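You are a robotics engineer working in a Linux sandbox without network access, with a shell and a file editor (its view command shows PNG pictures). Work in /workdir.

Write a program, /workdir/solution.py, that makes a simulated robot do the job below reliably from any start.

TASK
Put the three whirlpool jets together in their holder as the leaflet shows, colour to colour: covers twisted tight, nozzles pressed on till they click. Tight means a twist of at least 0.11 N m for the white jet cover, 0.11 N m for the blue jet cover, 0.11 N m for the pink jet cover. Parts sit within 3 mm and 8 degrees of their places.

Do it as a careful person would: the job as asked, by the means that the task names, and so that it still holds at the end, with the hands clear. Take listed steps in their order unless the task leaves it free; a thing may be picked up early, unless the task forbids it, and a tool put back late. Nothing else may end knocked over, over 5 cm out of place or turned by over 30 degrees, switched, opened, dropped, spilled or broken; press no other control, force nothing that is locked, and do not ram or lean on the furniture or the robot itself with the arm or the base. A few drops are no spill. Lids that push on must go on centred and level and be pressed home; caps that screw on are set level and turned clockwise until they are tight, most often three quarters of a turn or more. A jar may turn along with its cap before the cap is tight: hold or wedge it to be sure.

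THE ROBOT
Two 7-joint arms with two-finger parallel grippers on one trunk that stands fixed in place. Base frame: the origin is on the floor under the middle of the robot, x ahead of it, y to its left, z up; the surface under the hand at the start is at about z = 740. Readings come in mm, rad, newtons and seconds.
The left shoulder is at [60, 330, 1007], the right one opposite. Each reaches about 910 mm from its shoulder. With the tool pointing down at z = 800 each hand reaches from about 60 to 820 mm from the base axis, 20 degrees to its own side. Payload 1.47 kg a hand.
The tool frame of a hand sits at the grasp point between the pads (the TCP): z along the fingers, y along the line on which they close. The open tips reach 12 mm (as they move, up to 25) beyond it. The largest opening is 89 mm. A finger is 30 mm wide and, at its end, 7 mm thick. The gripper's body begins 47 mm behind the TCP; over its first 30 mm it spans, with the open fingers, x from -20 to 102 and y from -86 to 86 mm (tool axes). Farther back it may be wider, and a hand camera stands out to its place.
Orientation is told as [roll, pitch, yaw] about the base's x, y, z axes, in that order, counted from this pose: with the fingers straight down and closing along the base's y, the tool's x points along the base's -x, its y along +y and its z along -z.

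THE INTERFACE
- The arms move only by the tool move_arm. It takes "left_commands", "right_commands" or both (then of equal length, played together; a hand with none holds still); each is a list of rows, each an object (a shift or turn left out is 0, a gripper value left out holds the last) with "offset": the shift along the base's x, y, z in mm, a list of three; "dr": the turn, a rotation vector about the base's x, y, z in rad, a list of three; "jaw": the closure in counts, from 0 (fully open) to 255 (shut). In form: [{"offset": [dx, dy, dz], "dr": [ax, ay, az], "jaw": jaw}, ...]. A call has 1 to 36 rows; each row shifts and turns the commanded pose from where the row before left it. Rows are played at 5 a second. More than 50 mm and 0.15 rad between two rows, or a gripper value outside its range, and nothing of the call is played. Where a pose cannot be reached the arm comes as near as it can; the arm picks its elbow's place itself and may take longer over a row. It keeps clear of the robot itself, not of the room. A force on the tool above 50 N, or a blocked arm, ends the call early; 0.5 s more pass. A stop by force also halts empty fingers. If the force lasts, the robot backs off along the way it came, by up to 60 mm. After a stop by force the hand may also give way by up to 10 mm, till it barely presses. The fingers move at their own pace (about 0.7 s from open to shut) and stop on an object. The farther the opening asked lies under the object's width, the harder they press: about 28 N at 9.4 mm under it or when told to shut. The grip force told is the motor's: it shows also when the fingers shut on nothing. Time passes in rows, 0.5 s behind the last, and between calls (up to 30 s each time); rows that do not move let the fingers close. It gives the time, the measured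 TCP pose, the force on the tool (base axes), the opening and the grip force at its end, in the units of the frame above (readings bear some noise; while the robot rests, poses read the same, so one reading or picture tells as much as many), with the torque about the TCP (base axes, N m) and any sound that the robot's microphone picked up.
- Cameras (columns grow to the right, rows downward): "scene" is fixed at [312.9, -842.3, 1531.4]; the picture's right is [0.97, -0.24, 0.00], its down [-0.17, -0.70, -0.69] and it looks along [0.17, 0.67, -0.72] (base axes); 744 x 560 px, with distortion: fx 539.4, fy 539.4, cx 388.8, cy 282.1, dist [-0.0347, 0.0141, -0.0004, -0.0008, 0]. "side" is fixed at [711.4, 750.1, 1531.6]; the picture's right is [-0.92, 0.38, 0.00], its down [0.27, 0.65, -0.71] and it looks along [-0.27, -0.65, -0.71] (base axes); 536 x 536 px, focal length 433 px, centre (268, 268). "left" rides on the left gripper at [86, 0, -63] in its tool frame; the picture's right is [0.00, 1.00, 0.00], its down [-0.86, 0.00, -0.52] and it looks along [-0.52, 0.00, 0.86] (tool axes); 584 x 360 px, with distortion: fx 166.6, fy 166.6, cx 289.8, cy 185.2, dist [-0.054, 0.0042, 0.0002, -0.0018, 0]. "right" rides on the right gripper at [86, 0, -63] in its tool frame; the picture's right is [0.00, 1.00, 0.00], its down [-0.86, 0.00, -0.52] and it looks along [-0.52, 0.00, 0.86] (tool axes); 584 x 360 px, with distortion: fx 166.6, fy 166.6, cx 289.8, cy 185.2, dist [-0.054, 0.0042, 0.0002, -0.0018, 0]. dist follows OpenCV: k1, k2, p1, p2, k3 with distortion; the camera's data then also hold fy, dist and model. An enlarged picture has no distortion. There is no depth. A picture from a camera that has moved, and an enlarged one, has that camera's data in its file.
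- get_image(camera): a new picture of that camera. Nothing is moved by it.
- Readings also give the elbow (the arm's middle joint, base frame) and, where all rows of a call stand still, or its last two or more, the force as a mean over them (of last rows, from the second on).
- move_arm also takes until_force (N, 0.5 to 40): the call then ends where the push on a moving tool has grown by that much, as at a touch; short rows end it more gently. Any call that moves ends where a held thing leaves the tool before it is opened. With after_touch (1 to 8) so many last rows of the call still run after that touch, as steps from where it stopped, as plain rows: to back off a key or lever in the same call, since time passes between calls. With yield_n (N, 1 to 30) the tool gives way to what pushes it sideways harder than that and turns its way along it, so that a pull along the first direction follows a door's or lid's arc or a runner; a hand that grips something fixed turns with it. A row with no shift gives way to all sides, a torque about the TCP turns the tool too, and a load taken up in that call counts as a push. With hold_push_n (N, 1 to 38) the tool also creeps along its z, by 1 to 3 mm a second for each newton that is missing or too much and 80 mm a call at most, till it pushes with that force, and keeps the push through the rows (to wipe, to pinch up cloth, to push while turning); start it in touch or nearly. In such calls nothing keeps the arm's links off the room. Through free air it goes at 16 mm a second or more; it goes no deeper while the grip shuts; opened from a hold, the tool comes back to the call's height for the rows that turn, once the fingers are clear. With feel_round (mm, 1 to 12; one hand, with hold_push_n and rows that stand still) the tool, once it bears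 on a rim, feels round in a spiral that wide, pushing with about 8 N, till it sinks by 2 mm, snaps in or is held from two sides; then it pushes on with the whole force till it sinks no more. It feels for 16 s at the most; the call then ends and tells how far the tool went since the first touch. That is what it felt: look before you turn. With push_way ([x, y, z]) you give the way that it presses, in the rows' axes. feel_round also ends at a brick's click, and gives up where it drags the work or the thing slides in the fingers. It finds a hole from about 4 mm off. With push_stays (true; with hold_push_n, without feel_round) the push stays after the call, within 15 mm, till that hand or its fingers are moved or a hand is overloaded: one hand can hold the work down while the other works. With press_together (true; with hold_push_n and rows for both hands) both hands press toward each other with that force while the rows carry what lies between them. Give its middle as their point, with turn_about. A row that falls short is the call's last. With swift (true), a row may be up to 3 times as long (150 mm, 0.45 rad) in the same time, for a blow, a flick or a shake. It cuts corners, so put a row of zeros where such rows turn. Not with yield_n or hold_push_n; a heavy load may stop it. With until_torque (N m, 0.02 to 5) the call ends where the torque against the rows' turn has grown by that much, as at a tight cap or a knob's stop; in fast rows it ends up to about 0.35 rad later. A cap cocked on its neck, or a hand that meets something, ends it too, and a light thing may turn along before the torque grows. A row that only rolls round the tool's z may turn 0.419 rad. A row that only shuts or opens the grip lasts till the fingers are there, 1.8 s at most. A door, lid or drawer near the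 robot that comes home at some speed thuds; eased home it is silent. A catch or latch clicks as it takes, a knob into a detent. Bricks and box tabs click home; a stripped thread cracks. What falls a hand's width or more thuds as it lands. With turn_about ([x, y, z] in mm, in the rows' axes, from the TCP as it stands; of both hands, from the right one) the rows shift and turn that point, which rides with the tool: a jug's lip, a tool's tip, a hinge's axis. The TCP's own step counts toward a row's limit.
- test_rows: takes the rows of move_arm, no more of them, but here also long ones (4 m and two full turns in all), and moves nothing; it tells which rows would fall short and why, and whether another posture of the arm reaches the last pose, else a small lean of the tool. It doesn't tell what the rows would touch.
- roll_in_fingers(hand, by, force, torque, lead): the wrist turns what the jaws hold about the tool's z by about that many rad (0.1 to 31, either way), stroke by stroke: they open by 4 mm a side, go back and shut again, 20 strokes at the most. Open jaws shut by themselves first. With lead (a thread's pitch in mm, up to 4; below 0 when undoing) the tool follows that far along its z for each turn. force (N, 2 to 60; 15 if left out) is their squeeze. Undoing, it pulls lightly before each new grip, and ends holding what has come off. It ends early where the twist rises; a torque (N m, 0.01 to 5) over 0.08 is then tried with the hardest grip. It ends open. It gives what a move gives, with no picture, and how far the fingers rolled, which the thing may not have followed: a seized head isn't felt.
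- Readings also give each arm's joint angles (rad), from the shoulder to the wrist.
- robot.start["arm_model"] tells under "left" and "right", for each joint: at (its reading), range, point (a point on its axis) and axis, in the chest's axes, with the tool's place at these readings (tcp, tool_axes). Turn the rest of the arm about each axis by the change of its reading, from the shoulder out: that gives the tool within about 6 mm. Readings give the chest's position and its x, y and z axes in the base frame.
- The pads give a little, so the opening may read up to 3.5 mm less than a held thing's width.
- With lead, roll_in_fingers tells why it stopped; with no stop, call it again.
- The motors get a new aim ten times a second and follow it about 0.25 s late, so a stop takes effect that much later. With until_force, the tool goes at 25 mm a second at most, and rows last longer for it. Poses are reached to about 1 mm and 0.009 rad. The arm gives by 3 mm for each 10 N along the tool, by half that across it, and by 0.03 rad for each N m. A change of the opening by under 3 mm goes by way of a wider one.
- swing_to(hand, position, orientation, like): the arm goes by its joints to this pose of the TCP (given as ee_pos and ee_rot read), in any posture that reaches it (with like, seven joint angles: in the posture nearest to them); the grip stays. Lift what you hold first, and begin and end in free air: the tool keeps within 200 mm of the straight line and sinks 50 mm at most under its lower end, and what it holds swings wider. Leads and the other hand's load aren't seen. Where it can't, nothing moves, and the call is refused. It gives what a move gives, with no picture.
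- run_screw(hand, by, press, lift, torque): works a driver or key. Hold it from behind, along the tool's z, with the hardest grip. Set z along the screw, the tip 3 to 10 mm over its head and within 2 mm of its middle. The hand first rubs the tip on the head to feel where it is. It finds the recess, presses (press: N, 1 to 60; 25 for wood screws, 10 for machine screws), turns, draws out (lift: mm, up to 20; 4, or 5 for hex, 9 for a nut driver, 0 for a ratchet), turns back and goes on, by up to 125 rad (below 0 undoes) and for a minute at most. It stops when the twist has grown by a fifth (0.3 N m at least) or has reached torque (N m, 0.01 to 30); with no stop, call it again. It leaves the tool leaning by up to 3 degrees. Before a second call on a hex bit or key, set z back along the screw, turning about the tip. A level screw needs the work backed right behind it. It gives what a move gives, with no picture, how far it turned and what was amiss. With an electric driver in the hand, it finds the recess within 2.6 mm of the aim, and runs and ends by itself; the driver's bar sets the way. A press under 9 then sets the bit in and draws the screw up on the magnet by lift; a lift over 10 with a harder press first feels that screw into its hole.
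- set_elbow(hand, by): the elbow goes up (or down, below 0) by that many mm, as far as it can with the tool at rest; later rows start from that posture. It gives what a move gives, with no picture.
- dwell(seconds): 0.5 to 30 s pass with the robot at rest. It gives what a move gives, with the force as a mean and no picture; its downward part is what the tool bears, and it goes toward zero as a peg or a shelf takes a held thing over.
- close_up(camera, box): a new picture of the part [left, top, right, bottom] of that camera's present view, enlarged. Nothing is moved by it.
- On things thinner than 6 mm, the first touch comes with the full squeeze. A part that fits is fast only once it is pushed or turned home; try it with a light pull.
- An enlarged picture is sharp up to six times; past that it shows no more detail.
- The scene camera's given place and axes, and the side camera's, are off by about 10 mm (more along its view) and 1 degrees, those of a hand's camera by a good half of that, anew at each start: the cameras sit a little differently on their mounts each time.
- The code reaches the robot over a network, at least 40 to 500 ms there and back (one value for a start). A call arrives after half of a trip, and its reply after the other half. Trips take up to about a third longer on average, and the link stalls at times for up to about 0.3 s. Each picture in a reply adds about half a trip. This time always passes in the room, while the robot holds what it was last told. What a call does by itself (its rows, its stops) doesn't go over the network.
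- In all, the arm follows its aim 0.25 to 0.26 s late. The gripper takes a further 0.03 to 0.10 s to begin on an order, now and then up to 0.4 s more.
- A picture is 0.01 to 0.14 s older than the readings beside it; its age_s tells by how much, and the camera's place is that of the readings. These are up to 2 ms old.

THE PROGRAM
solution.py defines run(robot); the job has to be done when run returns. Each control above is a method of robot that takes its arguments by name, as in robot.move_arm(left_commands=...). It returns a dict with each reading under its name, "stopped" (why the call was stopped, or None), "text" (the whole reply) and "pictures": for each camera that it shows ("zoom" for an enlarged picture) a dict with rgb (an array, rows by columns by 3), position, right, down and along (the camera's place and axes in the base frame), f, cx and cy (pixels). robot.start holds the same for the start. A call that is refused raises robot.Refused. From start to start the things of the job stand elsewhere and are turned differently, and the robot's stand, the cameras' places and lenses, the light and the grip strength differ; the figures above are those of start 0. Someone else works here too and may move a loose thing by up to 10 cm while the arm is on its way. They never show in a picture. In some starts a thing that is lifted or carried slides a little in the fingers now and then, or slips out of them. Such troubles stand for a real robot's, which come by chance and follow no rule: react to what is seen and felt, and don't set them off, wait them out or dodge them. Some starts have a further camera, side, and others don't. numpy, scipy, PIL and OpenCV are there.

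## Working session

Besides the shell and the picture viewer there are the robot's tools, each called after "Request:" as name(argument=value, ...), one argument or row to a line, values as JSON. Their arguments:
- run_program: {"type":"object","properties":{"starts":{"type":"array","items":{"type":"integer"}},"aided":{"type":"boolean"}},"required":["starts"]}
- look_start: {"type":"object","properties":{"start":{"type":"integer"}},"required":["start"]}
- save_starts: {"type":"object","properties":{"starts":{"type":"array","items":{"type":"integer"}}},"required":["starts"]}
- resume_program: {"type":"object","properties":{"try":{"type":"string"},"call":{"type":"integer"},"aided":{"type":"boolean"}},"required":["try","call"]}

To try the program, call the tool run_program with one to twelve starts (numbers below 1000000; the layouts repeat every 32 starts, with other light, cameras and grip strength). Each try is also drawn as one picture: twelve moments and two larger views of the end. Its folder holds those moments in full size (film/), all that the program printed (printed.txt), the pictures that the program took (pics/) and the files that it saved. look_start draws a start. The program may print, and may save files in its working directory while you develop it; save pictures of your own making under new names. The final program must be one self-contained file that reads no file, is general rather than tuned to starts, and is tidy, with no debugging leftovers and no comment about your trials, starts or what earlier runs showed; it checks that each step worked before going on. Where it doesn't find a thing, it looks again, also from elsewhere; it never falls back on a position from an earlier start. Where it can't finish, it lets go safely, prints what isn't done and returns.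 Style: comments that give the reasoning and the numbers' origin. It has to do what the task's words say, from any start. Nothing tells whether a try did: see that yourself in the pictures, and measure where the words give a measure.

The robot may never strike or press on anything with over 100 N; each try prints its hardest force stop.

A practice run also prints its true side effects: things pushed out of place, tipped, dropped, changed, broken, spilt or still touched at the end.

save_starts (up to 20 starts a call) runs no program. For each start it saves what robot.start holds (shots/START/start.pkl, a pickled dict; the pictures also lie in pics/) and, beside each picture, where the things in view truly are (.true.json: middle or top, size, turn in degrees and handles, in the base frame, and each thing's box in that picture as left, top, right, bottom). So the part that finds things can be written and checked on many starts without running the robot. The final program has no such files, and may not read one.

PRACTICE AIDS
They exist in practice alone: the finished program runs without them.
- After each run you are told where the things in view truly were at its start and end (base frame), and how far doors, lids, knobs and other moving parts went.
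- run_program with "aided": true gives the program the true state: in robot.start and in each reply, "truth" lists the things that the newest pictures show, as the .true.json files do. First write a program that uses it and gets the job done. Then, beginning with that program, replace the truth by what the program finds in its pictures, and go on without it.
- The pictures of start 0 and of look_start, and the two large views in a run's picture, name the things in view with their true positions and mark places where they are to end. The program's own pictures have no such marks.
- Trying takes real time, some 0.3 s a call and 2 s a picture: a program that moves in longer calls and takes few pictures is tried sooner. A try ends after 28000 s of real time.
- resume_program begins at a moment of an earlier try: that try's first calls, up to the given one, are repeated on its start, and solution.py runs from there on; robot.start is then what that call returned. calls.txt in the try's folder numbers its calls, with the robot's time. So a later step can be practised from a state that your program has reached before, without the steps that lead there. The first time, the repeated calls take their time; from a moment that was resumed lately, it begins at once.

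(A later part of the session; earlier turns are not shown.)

```bash
cd /workdir; cat src/d_arm.py src/g_parts.py
```

```text
# ----------------------------------------------------------------------------------------------
# An arm with its gripper and camera
# ----------------------------------------------------------------------------------------------

FULL_GAP = 89.0
FINGER_HALF = 15.0
# Shoulder to wrist. The arm folds to 125 and stretches to 630; some of that is kept so that it can be steered.
WRIST_REACH = (140.0, 618.0)
# Leaning farther one way brings the wrist down among the parts, the other way the camera.
LEAN_RANGE = (-0.9, 0.33)
# How far a hand may go past the middle without meeting the other arm at rest.
OTHER_SIDE = 200.0
# Lengths of a row, played at 5 a second, and its turn, which has to stay under 0.15.
FAST, CARRY = 40.0, 25.0
ROW_TURN = 0.14


class Trouble(Exception):
    """A step did not work."""


class GiveUp(Exception):
    """The job can't be finished."""


def tool_axes(yaw, lean=0.0):
    """Fingers down, turned by yaw; lean > 0 tips them away from the camera's side."""
    return about_z(yaw) @ turn([0.0, -lean, 0.0]) @ np.diag([-1.0, 1.0, -1.0])


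def yaw_and_tipping(axes):
    """A tool's axes as a yaw and the level rotation vector that then tips it from the vertical."""
    across = np.cross(-UP, axes[:, 2])
    size = np.linalg.norm(across)
    tipping = across * np.arctan2(size, -axes[2, 2]) / max(size, 1e-9)
    return heading(turn(-tipping) @ axes[:, 1]) - np.pi / 2, tipping


def tip_depth(gap):
    """How far the tips reach beyond the TCP: they swing on 55 mm links (fitted to table touches)."""
    return 25.3 - 55.0 + np.sqrt(55.0 ** 2 - (gap / 2 - 8.5) ** 2)


def hand_hulls(gap):
    """The body and each finger's plate, rib and links as the corners of convex bodies, in the tool's axes."""
    tip, face = tip_depth(gap), gap / 2
    hulls = [box_corners((-38, 30), (-56, 56), (-75, -47))]
    for side in (1, -1):
        hulls.append(box_corners((-15, 15), (side * face, side * (face + 7)), (tip - 40, tip)))
        hulls.append(box_corners((-8, 8), (side * face, side * (face + 14)), (tip - 45, tip - 8)))
        hulls.append(np.vstack([box_corners((-17, 17), (side * face, side * (face + 21)), (tip - 36,)),
                                box_corners((-19, 19), (side * 5, side * (face / 2 + 64)), (-47,))]))
    return hulls


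class Arm:
    def __init__(self, link, name):
        self.link, self.name = link, name
        self.side = 1 if name == 'left' else -1
        model = link.robot.start['arm_model'][name]
        self.shoulder = np.array(link.robot.start['chest position']) + model['point'][1]
        self.lens = View(link.robot.start['pictures'][name])
        self.camera_in_tool = self.pose.inverse() @ self.lens.given
        self.mount = np.zeros(6)
        # The part in the fingers, with its pose in the tool's frame, and the gap that holds it.
        self.load, self.width = None, 0.0
        # Each arm errs by about 1 mm and each camera has its own cast, so each keeps its own measures.
        self.holder = self.table_hue = self.label_hues = None
        self.aim = self.pose

    def reading(self, key):
        return self.link.reply[f'{self.name}_{key}']

    @property
    def pose(self):
        return Pose(np.array(self.reading('ee_pos'), float),
                    Rotation.from_euler('xyz', self.reading('ee_rot')).as_matrix() @ tool_axes(0.0))

    @property
    def gap(self):
        return float(self.reading('finger_gap'))

    def bearing(self, point):
        return heading(point - self.shoulder)

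    def wound(self, pose):
        """About how far the last joint is wound from its near end, 0 to 2 pi, in this pose."""
        return (self.side * (yaw_and_tipping(pose.R)[0] - self.bearing(pose.p))) % (2 * np.pi)

    @property
    def winding(self):
        return self.reading('joint angles')[6] + np.pi

    def stretch(self, pose):
        """From the shoulder to the wrist, which lies 247 behind the TCP and 76 toward the shoulder."""
        z = pose.R[:, 2]
        outward = level(self.bearing(pose.p))
        outward -= (outward @ z) * z
        return float(np.linalg.norm(pose.p - 247.0 * z - 76.0 * outward / np.linalg.norm(outward) - self.shoulder))

    def reaches(self, pose):
        # The wrist bends far only with the fingers pointing away from the shoulder.
        outward, sideways, _ = pose.R[:, 2] @ about_z(self.bearing(pose.p))
        return (-0.35 < outward < np.sin(0.01 - LEAN_RANGE[0]) and abs(sideways) < 0.52
                and self.side * pose.p[1] > -OTHER_SIDE and 0.15 < self.wound(pose) < 6.0
                and WRIST_REACH[0] < self.stretch(pose) < WRIST_REACH[1])

    def path(self, start, goal, winding, step):
        """Poses along a straight line; the yaw goes the way round that the last joint allows."""
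        (yaw, tipping), (end_yaw, end_tipping) = yaw_and_tipping(start.R), yaw_and_tipping(goal.R)
        sweep = self.side * (self.wound(goal) - winding) + wrap(self.bearing(goal.p) - self.bearing(start.p))
        sweep += wrap(end_yaw - yaw - sweep)
        count = int(np.ceil(max(np.linalg.norm(goal.p - start.p) / step,
                                (abs(sweep) + np.linalg.norm(end_tipping - tipping)) / ROW_TURN, 0.5)))
        return [Pose(start.p + s * (goal.p - start.p),
                     turn(tipping + s * (end_tipping - tipping)) @ tool_axes(yaw + s * sweep))
                for s in np.linspace(0, 1, count + 1)]

    def play(self, rows, **options):
        """Play rows, 36 to a call. Gives the reason of a stop, or None."""
        for first in range(0, len(rows), 36):
            stopped = self.link.call('move_arm', **{f'{self.name}_commands': rows[first:first + 36]},
                                     **options)['stopped']
            if stopped:
                return stopped
        return None

    def move(self, *goals, step=FAST, gap=None, **options):
        """Go through the goals in straight lines; step is one row's length, or a list of one a goal.

        Gives the reason of a stop, or None.
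        """
        poses, winding = [self.aim], self.winding
        for goal, length in zip(goals, np.broadcast_to(step, len(goals))):
            poses += self.path(poses[-1], goal, winding, length)[1:]
            winding = self.wound(goal)
        rows = [{'offset': (b.p - a.p).tolist(), 'dr': rotvec(b.R @ a.R.T).tolist()} for a, b in zip(poses, poses[1:])]
        rows.append({'offset': [0.0, 0.0, 0.0]})
        if gap is not None:
            rows[0]['jaw'] = jaw_counts(gap)
        stopped = self.play(rows, **options)
        # Rows count from the commanded pose, which isn't told, so it is reckoned along. The readings
        # can't stand in for it: a fast move lands up to 4 mm off, and slow rows take that back.
        self.aim = goals[-1] if not stopped and self.is_at(goals[-1]) else self.pose
        return stopped

    def go(self, *goals, **options):
        """A move through free air, which has to arrive."""
        stopped = self.move(*goals, **options)
        if not stopped and not self.is_at(goals[-1]):
            stopped = self.move(goals[-1], step=10.0)
        if stopped or not self.is_at(goals[-1]):
            raise Trouble(f'the {self.name} hand did not get through: {stopped or "it fell short"}')

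    def is_at(self, goal):
        return np.linalg.norm(self.pose.p - goal.p) < 8 and angle_between(self.pose, goal) < 0.05

    def settle(self, within=0.6):
        """Bring the fingertips to where they are aimed. Each landing scatters, so only most of a miss is corrected."""
        for _ in range(3):
            miss = self.aim.apply([0, 0, 25.0]) - self.pose.apply([0, 0, 25.0])
            twist = rotvec(self.aim.R @ self.pose.R.T)
            if np.linalg.norm(miss * [1, 1, 0.6]) < within and np.linalg.norm(twist) < 0.015:
                return
            shift = miss - np.cross(twist, 25.0 * self.aim.R[:, 2])
            self.play(2 * [{'offset': (0.4 * shift).tolist(), 'dr': (0.4 * twist).tolist()}] + [{'offset': [0, 0, 0]}])

    def lower(self, z, force, step=1.5):
        """Straight down to that height of the TCP, or to a touch. Tells whether it touched."""
        goal = Pose(at_height(self.aim.p, z), self.aim.R)
        stopped = self.move(goal, step=step, until_force=force)
        if stopped:
            self.aim = Pose(at_height(goal.p, self.pose.p[2]), goal.R)
        return bool(stopped)

    @property
    def swivel(self):
        """The third joint reads zero when the elbow is in the upright plane through shoulder and wrist."""
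        return abs(self.reading('joint angles')[2])

    def raise_elbow(self):
        """Swing into the posture with the elbow in that plane. The tool may stray and sink by 50 meanwhile."""
        like = [-self.side * self.bearing(self.aim.p), 0.0, 0.0, 2.0, 0.0, 1.2, self.wound(self.aim) - np.pi]
        angles = Rotation.from_matrix(self.aim.R @ tool_axes(0.0).T).as_euler('xyz')
        self.link.call('swing_to', hand=self.name, position=self.aim.p.tolist(), orientation=angles.tolist(), like=like)
        if not self.is_at(self.aim):
            self.aim = self.pose

    def set_gap(self, gap):
        self.play([{'jaw': jaw_counts(gap)}])

    def with_hand(self, picture, with_load):
        view = View(picture, self.mount)
        for corners in hand_hulls(self.gap):
            # Widened by 0.7 for the blur, or by 10 as long as the camera's place isn't known.
            margin = 0.7 if self.mount.any() else 10.0
            view.cover(self.pose.apply(corners + margin * np.sign(corners - corners.mean(0))))
        if self.load and not with_load:
            view.cover((self.pose @ self.load.pose).apply(self.load.shape.hull(3.0)))
        return view

    def look(self):
        """The hand camera's whole picture."""
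        return self.with_hand(self.link.call('get_image', camera=self.name)['pictures'][self.name], False)

    def zoom(self, centre, radius, with_load=False):
        """An enlarged picture that holds the ball of that radius round the centre, as far as it is in view."""
        whole = self.lens
        whole.given = self.pose @ self.camera_in_tool
        whole.set_mount(self.mount)
        sight = (centre - whole.camera.p) / np.linalg.norm(centre - whole.camera.p)
        across = np.linalg.svd(sight[None])[2][1:]
        size = np.array(whole.rgb.shape[1::-1], float)
        pixels = np.clip(whole.project(centre + arc(radius, 0, count=12)[:, :2] @ across), 0, size)
        # Past six times, an enlarged picture shows no more detail.
        half = size / 2 * np.clip(np.max(np.ptp(pixels, axis=0) / size), 1 / 6, 1)
        middle = np.clip((pixels.min(0) + pixels.max(0)) / 2, half, size - half)
        box = [int(round(v)) for v in np.append(middle - half, middle + half)]
        return self.with_hand(self.link.call('close_up', camera=self.name, box=box)['pictures']['zoom'], with_load)


def jaw_counts(gap):
    return int(round(np.clip(255 * (1 - gap / FULL_GAP), 0, 255)))


class Link:
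    """The robot, its latest readings and what it has heard."""

    def __init__(self, robot):
        self.robot, self.reply, self.heard = robot, robot.start, ''
        self.arms = [Arm(self, 'left'), Arm(self, 'right')]

    def call(self, name, **arguments):
        try:
            reply = getattr(self.robot, name)(**arguments)
        except self.robot.Refused as refusal:
            raise Trouble(f'{name} was refused: {refusal}') from refusal
        self.heard += str(reply.get('heard') or '')
        if 'left_ee_pos' in reply:
            self.reply = reply
        return reply


# Shares of an outline that lie on edges. Seen well, a part gives 0.7 or more in its true pose; the
# model of another part gives under 0.55, and the best of all poses on other things under 0.65.
FITS, FITS_WELL = 0.58, 0.66
# Seen from near, a lug or stud has a support of over 0.7; other edges in its place give under 0.6.
MARKS_SHOW = 0.65


def marks_support(view, shape, pose):
    """The support of a part's lug or studs, or None where too little of them is in view."""
    marks = shape.marks(pose.inverse().apply(view.camera.p))
    return view.support(pose, marks) if len(marks) and len(view.outline(pose, marks)[0]) >= 16 else None


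def find_yaw(view, shape, pose):
    """Turn a part's pose about its axis till its lug or studs lie on edges. Gives None if they don't show."""
    trials = [Pose(pose.p, pose.R @ about_z(angle)) for angle in np.arange(0.0, shape.period, 0.025)]
    supports = [marks_support(view, shape, trial) or 0.0 for trial in trials]
    dbg('   yaw', shape.name, max(supports))  #DBG
    return trials[np.argmax(supports)] if max(supports) > MARKS_SHOW else None


def locate(view, shape, guess, reach):
    """Fit a part of known height and tilt within reach of a guess. Gives the pose and the share that fits."""
    pose = slide_onto_edges(view, guess, shape.round_edges, reach, shape.height / 2)
    pose, share = refine([view], pose, shape.round_edges, SLIDE)
    if shape.marks and share > 0.5:
        turned = find_yaw(view, shape, pose)
        if turned:
            pose, _ = refine([view], turned, shape.edges, SLIDE + [[0, 0, 0, *(0.1 * pose.R[:, 2])]])
        elif marks_support(view, shape, pose) is not None:
            # They aren't where they were thought to be, nor anywhere else in view: so they are on the far side.
            pose = Pose(pose.p, pose.R @ about_z(heading(pose.p - view.camera.p) - pose.yaw))
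    return pose, share


def locate_held(view, tool, shape, guess):
    """Fit a part in the fingers. Gives the pose and the share that fits.

    The pads keep it in the middle, but it can slide down or along them, turn, and rock between them.
    """
    x, y, z = tool.R.T
    none = np.zeros(3)
    flat = [[*(3 * x), *none], [*y, *none]] + ([[*none, *(0.1 * guess.R[:, 2])]] if shape.marks else [])

    def fit(pose, freedom, reaches):
        if shape is HOUSING:
            pose = find_yaw(view, shape, pose) or pose
        return refine([view], pose, shape.edges, freedom, reaches)

    pose, share = fit(slide_onto_edges(view, guess, shape.round_edges, 3.0, shape.height / 2), flat, (8.0, 4.0, 2.0))
    dbg('LOAD', shape.name, share, (pose.p - guess.p) @ tool.R, rotvec(pose.R @ guess.R.T) @ tool.R)  #DBG
    # One picture tells a part's distance only to 1 mm, so its height is kept unless it has clearly changed.
    if share > 0.7 and np.linalg.norm(pose.p - guess.p) < 2.0:
        return pose, share
    pads, trials = tool.p + 20 * z, []
    for drop, rock in product(np.arange(0.0, 15.1, 2.5), (0.0, 0.1, -0.1, 0.22, -0.22, 0.35, -0.35, 0.5, -0.5)):
        trial = Pose(pads, turn(rock * y)) @ guess.shifted(drop * z - pads)
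        trial = slide_onto_edges(view, trial, shape.round_edges, 3.0, shape.height / 2)
        trials.append((view.support(trial, shape.edges(trial.inverse().apply(view.camera.p))), trial))
    fits = [fit(trial, flat + [[*(3 * z), *none], [*none, *(0.1 * y)]], (5.0, 3.0, 2.0))
            for _, trial in sorted(trials, key=lambda trial: -trial[0])[:6]]
    free, free_share = max(fits, key=lambda found: found[1])
    dbg('FREE', shape.name, free_share, (free.p - guess.p) @ tool.R, rotvec(free.R @ guess.R.T) @ tool.R)  #DBG
    return (free, free_share) if free_share > share + 0.05 else (pose, share)


def ring_of(views, part, labels):
    """The ring whose label is nearest to the part's colour; None for a plain part."""
    if part.shape in PLAIN:
        return None
    # A small part fills the same place whichever way it lies, and is seen from above.
    skin = (Pose(part.foot) if part.shape in SMALL else part.pose).apply(arc(*part.shape.skin)[:, :3])
    colours, seen = map(np.concatenate, zip(*(view.colours_at(skin) for view in views)))
    colour = np.median(hue(colours[seen] if seen.any() else colours), axis=0)
    return int(np.argmin(np.linalg.norm(labels - colour, axis=1)))


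def identify(view, middle, radius, table, labels):
    """Which part, if any, is the patch of that middle and radius on the map?"""
    fits = []
    for shape in SHAPES:
        # A patch is wider than its part by what the part hides, or narrower where it is cut off.
        if 0.55 * radius < shape.radius < 1.7 * radius + 2:
            guess = Pose(at_height(view.on_plane(view.project(middle), table + shape.profile[-1][1] / 2), table))
            pose, share = locate(view, shape, guess, 0.4 * shape.radius + 6)
            fits.append((share, shape, pose))
    dbg('  ident', middle[:2], radius, [(f[1].name, round(f[0], 2)) for f in fits])  #DBG
    share, shape, pose = max(fits, key=lambda fit: fit[0], default=(0.0, None, None))
    if share < FITS:
        return None
    sure = share > FITS_WELL and view.shows(view.project(pose.apply(shape.hull()))).mean() > 0.85
    return Part(shape, pose, ring_of([view], Part(shape, pose), labels), bool(sure))


def cell(points):
    """Map indices of points."""
    index = np.round((np.asarray(points)[..., :2] - MAP[0, 0, :2]) / CELL).astype(int)
    return tuple(np.clip(index[..., k], 0, MAP.shape[k] - 1) for k in (0, 1))


def cells_within(points):
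    """The cells within the convex outline of these points."""
    inside = np.zeros(MAP.shape[:2], np.uint8)
    cv2.fillConvexPoly(inside, cv2.convexHull(np.column_stack(cell(points)[::-1]).astype(np.int32)), 1)
    return inside.view(bool)


def disc(radius):
    size = 2 * int(round(radius / CELL)) + 1
    return cv2.getStructuringElement(cv2.MORPH_ELLIPSE, (size, size))


def heap(heights, points):
    """Raise each cell to the highest point over it."""
    np.maximum.at(heights, cell(points), points[:, 2].astype(heights.dtype))


class Table:
    """What is known of the table: where it is bare, what stands on it and which parts lie on it."""

    def __init__(self):
        self.bare = np.zeros(MAP.shape[:2], bool)
        self.ground = np.full(MAP.shape[:2], TABLE, np.float32)
        self.loose, self.placed = [], []
        # Middles and radii of the patches that are no upright part.
        self.strange = []
        # Poses of the tool in which a grasp has failed.
        self.failed = []

    def scan(self, arm):
        """Take stock of what the arm's camera sees from where it is."""
        view = arm.look()
        if arm.table_hue is None:
            arm.table_hue, arm.label_hues = table_hue(view, arm.holder), hue(label_colours(view, arm.holder))
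        bare, seen = bare_table(view, arm.table_hue)
        self.bare |= bare
        self.loose = [part for part in self.loose if part.fallen or not bare[cell(part.middle)]]
        self.strange = [patch for patch in self.strange if not bare[cell(patch[0])]]
        seen &= holder_distance(arm.holder, MAP) > 4
        eye = view.camera.p
        # Beyond 55 degrees from the vertical, too little of a part's top shows to tell what it is.
        steep = np.hypot(MAP[..., 0] - eye[0], MAP[..., 1] - eye[1]) < 1.4 * (eye[2] - TABLE)
        for middle, radius in islands(bare, seen):
            if steep[cell(middle)] and not self.hidden_from(eye)[cell(middle)]:
                self.note_strange(middle, radius)
                part = identify(arm.zoom(middle + 5 * UP, 1.4 * radius + 14), middle, radius,
                                arm.holder.p[2], arm.label_hues)
                if part:
                    self.add(part)
        # A small part that has rolled against something is only a bump on that thing's patch.
        bulk = cv2.morphologyEx((seen & ~bare).astype(np.uint8), cv2.MORPH_OPEN, disc(24.0)).view(bool)
        for middle, radius in islands(bare, seen & ~bulk & ~self.hidden_from(eye)):
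            if steep[cell(middle)]:
                self.note_strange(middle, radius)

    def hidden_from(self, eye):
        """The cells of the map that the well-known parts hide from there."""
        hidden = np.zeros(MAP.shape[:2], bool)
        for part in self.loose + self.placed:
            if part.sure:
                rays = part.pose.apply(part.shape.surface[::5]) - eye
                hidden |= cells_within(eye + rays * (MAP[0, 0, 2] - eye[2]) / rays[:, 2:])
        return hidden

    def note_strange(self, middle, radius):
        self.strange = [patch for patch in self.strange if apart(patch[0], middle) > 15] + [(middle, radius)]

    def strange_patches(self):
        """Those that have table all round or under them; the others are bits of the floor beside it."""
        table = cv2.morphologyEx(self.bare.astype(np.uint8), cv2.MORPH_CLOSE, disc(56.0))
        table = cv2.erode(table, disc(4.0))
        return [(middle, radius) for middle, radius in self.strange if table[cell(middle)]]

    def add(self, part):
        dbg('FOUND', part.shape.name, part.ring, part.pose.p, np.degrees(part.pose.yaw), part.pose.tilt, part.sure)  #DBG
        self.loose = [other for other in self.loose if np.linalg.norm(other.middle - part.middle) > 12] + [part]
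        if part.sure:
            self.strange = [patch for patch in self.strange if apart(patch[0], part.middle) > part.shape.radius + 4]
        self.bare |= cells_within(part.pose.apply(part.shape.hull(12.0)))

    def forget(self, part):
        self.loose = [other for other in self.loose if other is not part]

    def map_ground(self, holder):
        """Heights of the holder and of the big things that hide the table behind it.

        Single pictures don't tell their height. The leaflet leans back by 35 degrees, so it rises by
        1.43 for each mm behind its foot. What is narrower may be the box, so it is taken as 90 high at least.
        """
        things = ndimage.binary_opening(~self.bare & (holder_distance(holder, MAP) > 20), np.ones((11, 11)))
        numbers, _ = ndimage.label(things)
        things &= np.bincount(numbers.ravel())[numbers] * CELL ** 2 > 3500
        rows = np.arange(len(things))[:, None]
        behind = CELL * (rows - np.maximum.accumulate(np.where(things, 0, rows), axis=0))
        # What has no table in front of it is the floor beside the table.
        things &= np.maximum.accumulate(self.bare, axis=0)
        leaflet = ndimage.binary_opening(things & (behind < 32), np.ones((1, int(320 / CELL))))
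        leaflet = ndimage.binary_dilation(leaflet, np.ones((51, 1)))
        heights = np.clip(1.43 * (behind - CELL), np.where(leaflet, 0, 90), 300)
        self.ground = (TABLE + things * heights).astype(np.float32)
        self.ground[cells_within(holder.apply(box_corners(PLATE_X, (-PLATE_Y, PLATE_Y), (0,))))] = TABLE + PLATE_TOP
        ring = lathe(((RING_INNER + 0.5, RING_TOP), (RING_OUTER - 0.5, RING_TOP)), 1.3)
        for y in (-RING_PITCH, 0.0, RING_PITCH):
            heap(self.ground, holder.apply(ring + [0.0, y, 0.0]))

    def heights(self, margin, without=None):
        """The top of whatever stands within margin of each cell.

        The table counts as 2 lower than it is: a touch finds it in time. Things count as higher, by
        a third of the margin.
        """
        heights = self.ground.copy()
        for part in self.loose + self.placed:
            if part is not without:
                heap(heights, part.pose.apply(part.shape.surface))
        heights = cv2.dilate(heights, disc(margin))
        return np.where(heights > TABLE + 2, heights + margin / 3, TABLE - 2)
```

```bash
cd /workdir; cat src/g_parts_fallen.py src/h_plan.py
```

```text
# ----------------------------------------------------------------------------------------------
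# Finding a part that has fallen. It may lie in any way, also on the holder or on other parts,
# where its colour doesn't set it off. So all poses in which it could rest are tried against the
# edges in pictures from several sides.
# ----------------------------------------------------------------------------------------------

WAYS = 8


def attitudes(shape):
    """The ways in which a part can lie, so close together that its rim differs by 6 from one to the next."""
    step = min(6.0 / shape.radius, 0.45)
    for tilt in np.linspace(0.0, shape.topples, int(np.ceil(shape.topples / step)) + 1):
        for way in np.linspace(0.0, 2 * np.pi, max(1, round(2 * np.pi * np.sin(tilt) / step)), endpoint=False):
            yield turn(level(way, tilt))


def resting(heights, shape, attitude, spots):
    """The origins of a part that is lowered in this attitude over each spot till it bears."""
    origins = spots * [1, 1, 0] - attitude[:, 2] * [1, 1, 0] * shape.height / 2
    points = shape.bearing_points @ attitude.T
    origins[:, 2] = np.max(heights[cell(origins[:, None] + points)] - points[:, 2], axis=1)
    return origins


def edge_maps(view, slack):
    """For each of eight directions, the support of the best edge within slack pixels of each pixel."""
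    size = 2 * int(round(slack)) + 1
    maps = []
    for way in np.arange(WAYS) * np.pi / WAYS:
        strength = np.linalg.norm(view.slope_u * np.cos(way) + view.slope_v * np.sin(way), axis=2)
        across = np.linalg.norm(view.slope_v * np.cos(way) - view.slope_u * np.sin(way), axis=2)
        strength = np.maximum(strength - across, 0) * (view.covered == 0)
        maps.append(cv2.dilate(strength / (strength + 6 * view.grain), np.ones((size, size))))
    return np.array(maps, np.float32)


def outline_support(view, maps, shape, attitude, origins):
    """How well the part's outline lies on edges, for each of these origins, which lie close together."""
    pose = Pose(np.median(origins, axis=0), attitude)
    edges = shape.round_edges(pose.inverse().apply(view.camera.p))[::3]
    along = view.project(pose.apply(edges[:, :3] + 0.05 * edges[:, 3:])) - view.project(pose.apply(edges[:, :3]))
    ways = np.round(np.arctan2(along[:, 0], -along[:, 1]) / np.pi * WAYS).astype(int) % WAYS
    pixels = np.round(view.project(origins[:, None] + edges[:, :3] @ attitude.T))
    columns, rows = (np.clip(pixels[..., k], 0, maps.shape[2 - k] - 1).astype(int) for k in (0, 1))
    return np.mean(maps[ways, rows, columns] * view.shows(pixels), axis=1)


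def find_fallen(views, shape, centre, reach, heights):
    """The pose of a part within reach of the centre, and the share of its outline that fits."""
    heights = np.maximum(heights, TABLE)
    step = CELL if shape.radius < 20 else 1.5 * CELL
    maps = [edge_maps(view, 0.6 * step / view.pixel_size(centre)) for view in views]
    guesses = []
    # The outline depends on where the part is seen from, so the area is searched in squares of 50.
    borders = np.linspace(-reach, reach, int(np.ceil(reach / 25.0)) + 1)
    for x, y, attitude in product(zip(borders, borders[1:]), zip(borders, borders[1:]), attitudes(shape)):
        origins = resting(heights, shape, attitude, centre + plan_grid(x, y, 0.0, step).reshape(-1, 3))
        support = sum(outline_support(view, layers, shape, attitude, origins) for view, layers in zip(views, maps))
        guesses.append((support.max(), Pose(origins[np.argmax(support)], attitude)))
    best, tried = (None, 0.0), []
    for support, guess in sorted(guesses, key=lambda guess: -guess[0]):
        middle = Part(shape, guess).middle
        if sum(apart(middle, other) < shape.radius for other in tried) < 4 and len(tried) < 24:
            tried.append(middle)
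            tipping = [[0, 0, 0, *(0.2 * guess.R[:, k])] for k in (0, 1)]
            pose, share = refine(views, guess, shape.round_edges, SLIDE + RISE + tipping, (8.0, 5.0, 3.0, 2.0, 2.0))
            # What sinks into the things that are known, or floats over them, is one of those or an illusion.
            lift = pose.p[2] - resting(heights, shape, pose.R, Part(shape, pose).middle[None])[0, 2]
            dbg('  fallen', support / len(views), Part(shape, pose).middle, pose.tilt, share, lift)  #DBG
            if -3.5 < lift < 8.0 and share > best[1]:
                best = pose, share
    return best


# ----------------------------------------------------------------------------------------------
# Planning: which hand takes a part, how, and where it goes
# ----------------------------------------------------------------------------------------------

# The fingers come down this much wider than the part.
PLAY = 14.0
# Margin to other things, play and cost of a grasp, from roomy to just possible.
ROOM = ((9.0, PLAY, 0.0), (3.0, PLAY, 2.0), (0.0, PLAY / 2, 14.0))
# Far parts are reached with a leaning hand. Leaning toward the camera's side soon brings that down to the table.
LEANS = (0.0, -0.2, 0.2, -0.33, 0.33, -0.45, -0.55, -0.65, -0.8)
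# A cover comes tight half a turn after it is set on, and the thread draws it down by 2.6 meanwhile.
COVER_TURN, COVER_SEAT, COVER_DRAW = np.pi, 20.4, 2.6


@dataclass(frozen=True)
class Seat:
    """A part's place in the finished jet."""
    shape: Shape
    ring: int
    stud: int = 0

    def on_base(self):
        """Its pose in the frame of what carries it: a nozzle on the cover, the others on the housing."""
        if self.shape is NOZZLE:
            return Pose(np.array([self.stud * STUD_CIRCLE, 0.0, COVER_TOP]))
        z = {HOUSING: 0.0, BUSH: HOUSING_FLOOR, IMPELLER: HOUSING_FLOOR + BUSH.height, COVER: COVER_SEAT}[self.shape]
        # The leaflet's view from above has the lugs toward the labels and the studs along the row.
        return Pose(z * UP, about_z(-np.pi / 2 if self.shape is COVER else 0.0))

    @property
    def base(self):
        return Seat(COVER if self.shape is NOZZLE else HOUSING, self.ring)

    def pose(self, holder):
        if self.shape is HOUSING:
            return holder @ Pose(np.array([0.0, (self.ring - 1) * RING_PITCH, PLATE_TOP]), about_z(np.pi))
        return self.base.pose(holder) @ self.on_base()

    @property
    def entry(self):
        """How far above its seat the part first meets the ring, pin, rim or stud."""
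        if self.shape in (BUSH, IMPELLER):
            return HOUSING.height - self.on_base().p[2]
        return {HOUSING: RING_TOP - PLATE_TOP, COVER: RIM_TOP - COVER_SEAT, NOZZLE: STUD_TOP - COVER_TOP}[self.shape]

    @property
    def kind(self):
        return self.shape, None if self.shape in PLAIN else self.ring

    def takes(self, part):
        return (part.shape, part.ring) == self.kind


@dataclass
class Grasp:
    arm: Arm
    part: Part
    pose: Pose
    gap: float
    cost: float = 0.0
    # The fingers come down this far short of the pose, and then slide into it.
    slide: np.ndarray = field(default_factory=lambda: np.zeros(3))


@lru_cache(maxsize=None)
def hand_points(gap):
    """Points all through the hand; the body, the camera and the wrist with 6 mm to spare."""
    blocks = [(corners, 7.0) for corners in hand_hulls(gap)[1:]]
    blocks += [(box_corners((-44, 36), (-62, 62), (-75, -41)), 14.0),
               (box_corners((36, 110), (-54, 54), (-95, -41)), 14.0),
               (box_corners((-52, 52), (-52, 52), (-250, -75)), 25.0)]
    points = []
    for corners, spacing in blocks:
        block = corners.reshape(2, 2, 2, 3)
        for axis in range(3):
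            ends = np.take(block, 0, axis), np.take(block, 1, axis)
            count = int(np.linalg.norm(ends[1] - ends[0], axis=-1).max() / spacing) + 2
            block = np.linspace(*ends, count, axis=axis)
        points.append(block.reshape(-1, 3))
    return np.vstack(points)


def clearance(heights, pose, points):
    points = pose.apply(points)
    return float(np.min(points[:, 2] - heights[cell(points)]))


def strain(arm, pose):
    """A cost for poses near the ends of the arm's reach, where it is least sure."""
    return max(0.0, abs(arm.stretch(pose) - 390.0) - 180.0) / 40.0


def grip_pose(shape, yaw, lean, inset=None):
    """The tool's pose on a part that stands at the origin, with the fingers' lowest corner at the height of its tips.

    inset is the part's place along the pads' width.
    """
    axes = tool_axes(yaw, lean)
    if inset is None:
        # A leaning hand holds a part near that corner, which leaves it the most of the pads. A nozzle
        # is always held off the middle, so that the fingers pass the cover's knob 4 mm farther out.
        inset = 9.0 * np.sign(lean) if lean else -4.0 * (shape is NOZZLE)
    height = shape.tips + FINGER_HALF * abs(np.sin(lean)) - inset * np.sin(lean)
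    return Pose(height * UP - axes @ [inset, 0.0, tip_depth(shape.grip)], axes)


def grip_yaws(shape):
    """Yaws of the hand against a part's own."""
    # A cover is held on the flats between the knob's twelve lobes, with the studs beside the fingers, one in view.
    return np.radians([15, 45, 135, 165, 195, 225, 315, 345] if shape is COVER else np.arange(0, 360, 15))


def righting(shape, held):
    """The lean of the hand that brings a held part nearest to upright.

    Gives that lean, the part as it then hangs with the tool at the origin and at no yaw, and how far
    the fingers then reach below it.
    """
    leans = np.linspace(*LEAN_RANGE, 124)
    lean = leans[np.argmax(-np.sin(leans) * held.R[0, 2] - np.cos(leans) * held.R[2, 2])]
    hanging = Part(shape, Pose(np.zeros(3), tool_axes(0.0, lean)) @ held)
    return lean, hanging, max(0.0, hanging.foot[2] + tip_depth(shape.grip) * np.cos(lean) + FINGER_HALF * abs(np.sin(lean)))


def upright_grips(part):
    """Poses of the tool that hold a standing part, each with a cost."""
    for lean, yaw in product(LEANS, part.pose.yaw + grip_yaws(part.shape)):
        yield grip_pose(part.shape, yaw, lean).shifted(part.pose.p), 7.0 * abs(lean)


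def fallen_grips(part):
    """Poses of the tool that hold a fallen part, each with a cost.

    The fingers close level and across the part's axis, so that a change of lean can right it. A
    small part can be got out of a corner in any other way as well.
    """
    shape, axis, foot = part.shape, part.pose.R[:, 2], part.foot
    # The cover's studs may be anywhere, so the fingers stay over them. Other parts can be held higher than usual.
    lifts = [STUD_TOP + 2.0 - shape.tips] if shape is COVER else np.array([0.0, 0.2, 0.4]) * (shape.height - shape.tips)
    insets = (-9.0, -4.0, 0.0, 4.0, 9.0) if shape in SMALL else (None,)
    for yaw in heading(axis) + np.radians(np.arange(0, 360, 15)):
        closing = level(yaw + np.pi / 2)
        askew = abs(closing @ axis)
        if askew > 0.2 and shape not in SMALL:
            continue
        if shape in SMALL:
            stance = Pose(foot)
        else:
            anchor, tilted = (shape.tips + 6.0) * UP, turn(closing * np.arctan2(axis @ level(yaw), axis[2]))
            stance = Pose(part.pose.apply(anchor) - tilted @ anchor, tilted)
        for lean, inset, lift in product(LEANS, insets, lifts):
            pose = stance @ grip_pose(shape, yaw, lean, inset).shifted(lift * UP)
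            held = pose.inverse() @ part.pose
            # How far the pads reach onto the straight stretch that they squeeze.
            straight = (0.0, shape.profile[1][1] if shape in SMALL else shape.height)
            overlap = tip_depth(shape.grip) - held.apply(np.outer(straight, UP))[:, 2].min()
            if overlap > 2.0:
                _, hanging, fall = righting(shape, held)
                yield pose, (4.0 * abs(lean) + 6.0 * (hanging.pose.tilt + askew) + 0.5 * fall + 0.2 * lift
                             + 0.1 * abs(inset or 0.0) + 0.7 * max(0.0, 8.0 - overlap))


def least_width(part, tool):
    """How far the fingers may close on a part. One that lies askew to them can turn its flat ends to the pads."""
    return part.shape.height if abs(tool.R[:, 1] @ part.pose.R[:, 2]) > 0.5 else part.shape.grip


def look_pose(tool, shape):
    """Set back from a seat, so that the camera sees it past the fingers and their load."""
    return tool.shifted(level(heading(tool.R[:, 0]), -max(45.0, shape.radius + 28.0)) + 40.0 * UP)


def seating(arm, held, seat, winding):
    """The best pose of the tool for setting a held part on its seat, as (cost, pose), or None."""
    target = seat.pose(arm.holder)
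    tool = target @ held.inverse()
    # The fingers have to stand upright to fit into the housing and past the knob.
    if tool.R[2, 2] > -np.cos(0.15):
        return None
    if seat.shape is HOUSING:
        # The camera has to see the lug.
        spins = [0.0] if abs(held.R[1, 0]) < 0.75 and held.R[0, 0] > 0 else []
    elif seat.shape is COVER:
        spins = [0.0, np.pi]
    elif seat.shape is NOZZLE:
        # The camera on the outer side, where the knob hides nothing.
        spins = [heading(seat.stud * target.R[:, 0]) - heading(tool.R[:, 0])]
    else:
        spins = np.radians(np.arange(0, 360, 20))
    options = []
    for spin in spins:
        tool = target @ Pose(np.zeros(3), about_z(spin)) @ held.inverse()
        # Clockwise unwinds the left wrist and winds the right one.
        after = arm.wound(tool) - arm.side * (COVER_TURN + 0.45) * (seat.shape is COVER)
        look = look_pose(tool, seat.shape)
        if arm.reaches(tool) and arm.reaches(look) and 0.15 < after < 6.0 and abs(arm.wound(look) - arm.wound(tool)) < 1:
            options.append((0.3 * abs(arm.wound(tool) - winding) + strain(arm, tool) + 0.5 * strain(arm, look), tool))
    return min(options, key=lambda option: option[0], default=None)


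def best_grasp(table, arms, active, parts, seat):
    """The cheapest grasp of one of the parts, or None."""
    best = None
    for part in parts:
        fits = [(table.heights(margin, without=part), part.shape.grip + play, cost) for margin, play, cost in ROOM]
        for (pose, cost), arm in product(fallen_grips(part) if part.fallen else upright_grips(part), arms):
            cost += (strain(arm, pose) + 0.45 * abs(arm.wound(pose) - arm.winding) + 0.5 * (arm is not active)
                     + apart(part.middle, seat.pose(arm.holder).p) / 400.0)
            if (best and cost > best.cost) or not (arm.reaches(pose) and arm.reaches(pose.shifted(50.0 * UP))):
                continue
            gap, tightness = next(((gap, extra) for heights, gap, extra in fits
                                   if clearance(heights, pose, hand_points(gap)) >= 0), (None, None))
            # Nothing else may lie between the fingers as they close.
            if gap is None or clearance(fits[-1][0], pose, hand_points(least_width(part, pose))) < 0:
                continue
            # A part that can't go straight to its seat has to be set down on the way.
            seated = not part.fallen and seating(arm, pose.inverse() @ part.pose, seat, arm.wound(pose))
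            cost += tightness + (seated[0] if seated else 10.0) + 4.0 * sum(
                apart(pose.p, other.p) < 10 and angle_between(pose, other) < 0.4 for other in table.failed)
            if best is None or cost < best.cost:
                best = Grasp(arm, part, pose, gap, cost)
    return best


def wall_grasp(table, arms, part):
    """A grasp of a bush that lies against the inside of a housing's wall, or None.

    The fingers close along the wall. Opened to 21, their corners touch it when the TCP is 21 from
    the pin; so they come down 6 nearer to the pin.
    """
    for housing in table.placed:
        if part.shape is BUSH and housing.shape is HOUSING and 8.0 < apart(housing.middle, part.middle) < 38.0:
            outward = heading(part.middle - housing.middle)
            floor = housing.pose.p + level(outward, 21.0) + HOUSING_FLOOR * UP
            for arm, yaw in product(arms, (outward, outward + np.pi)):
                pose = grip_pose(BUSH, yaw, 0.0).shifted(floor)
                if least_width(part, pose) < BUSH.grip:
                    # Closing so far, they have to pass over a bush that may be on the pin.
                    pose = pose.shifted(BUSH.height * UP)
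                if arm.reaches(pose) and arm.reaches(pose.shifted(50.0 * UP)):
                    return Grasp(arm, part, pose, 21.0, slide=level(outward, 6.0))
    return None


def is_wedged(holder, part):
    """Whether a small part lies where two jets are too close together for the fingers to get round it."""
    x, y, z = holder.inverse().apply(part.middle)
    return part.shape in SMALL and abs(x) < 34.0 and abs(abs(y) - RING_PITCH / 2) < 17.0 and z < PLATE_TOP + RIM_TOP


def resting_place(table, arms, arm, seat):
    """A pose of the tool that sets its load on free table, from where a hand can take it straight to the seat."""
    shape = arm.load.shape
    lean, hanging, fall = righting(shape, arm.load.pose)
    foot = hanging.foot - fall * UP
    grips = [(other, grip_pose(shape, yaw, 0.0)) for other in arms for yaw in grip_yaws(shape)]
    grips = [(other, grip) for other, grip in grips if seating(other, grip.inverse(), seat, 0.0)]
    heights = table.heights(4.0)
    room = CELL * cv2.distanceTransform((table.bare & (heights < TABLE)).astype(np.uint8), cv2.DIST_L2, 5)
    spots, room = MAP[::8, ::8].reshape(-1, 3), room[::8, ::8].ravel() - shape.radius
    here, goal = arm.pose, seat.pose(arm.holder).p
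    costs = (np.linalg.norm((spots - here.p)[:, :2], axis=1) + np.linalg.norm((spots - goal)[:, :2], axis=1)
             + 8.0 * np.maximum(0, 45.0 - room))
    points = hand_points(shape.grip + PLAY)

    def is_easy(other, tool):
        """With some margin, since the part won't stand exactly as planned."""
        return (other.reaches(tool) and other.reaches(tool.shifted([0.0, -15.0 * other.side, 50.0]))
                and strain(other, tool) < 0.6 and 0.4 < other.wound(tool) < 5.7
                and clearance(heights, tool.shifted(2.0 * UP), points) > 0)

    for k in sorted(np.flatnonzero(room > 14.0), key=costs.__getitem__):
        spot = at_height(spots[k], arm.holder.p[2])
        if not any(other.reaches(Pose(spot, tool_axes(other.bearing(spot) + np.pi))) for other, _ in grips):
            continue
        for spin in sorted(np.arange(-3.0, 3.1, 0.5), key=abs):
            yaw = yaw_and_tipping(here.R)[0] + arm.bearing(spot) - arm.bearing(here.p) + spin
            tool = Pose(spot - about_z(yaw) @ foot, tool_axes(yaw, lean))
            rest = Pose(spot, about_z(yaw + hanging.pose.yaw))
            if is_easy(arm, tool) and any(is_easy(other, rest @ grip) for other, grip in grips):
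                return tool
    raise Trouble('there is no free place to set the part down')
```

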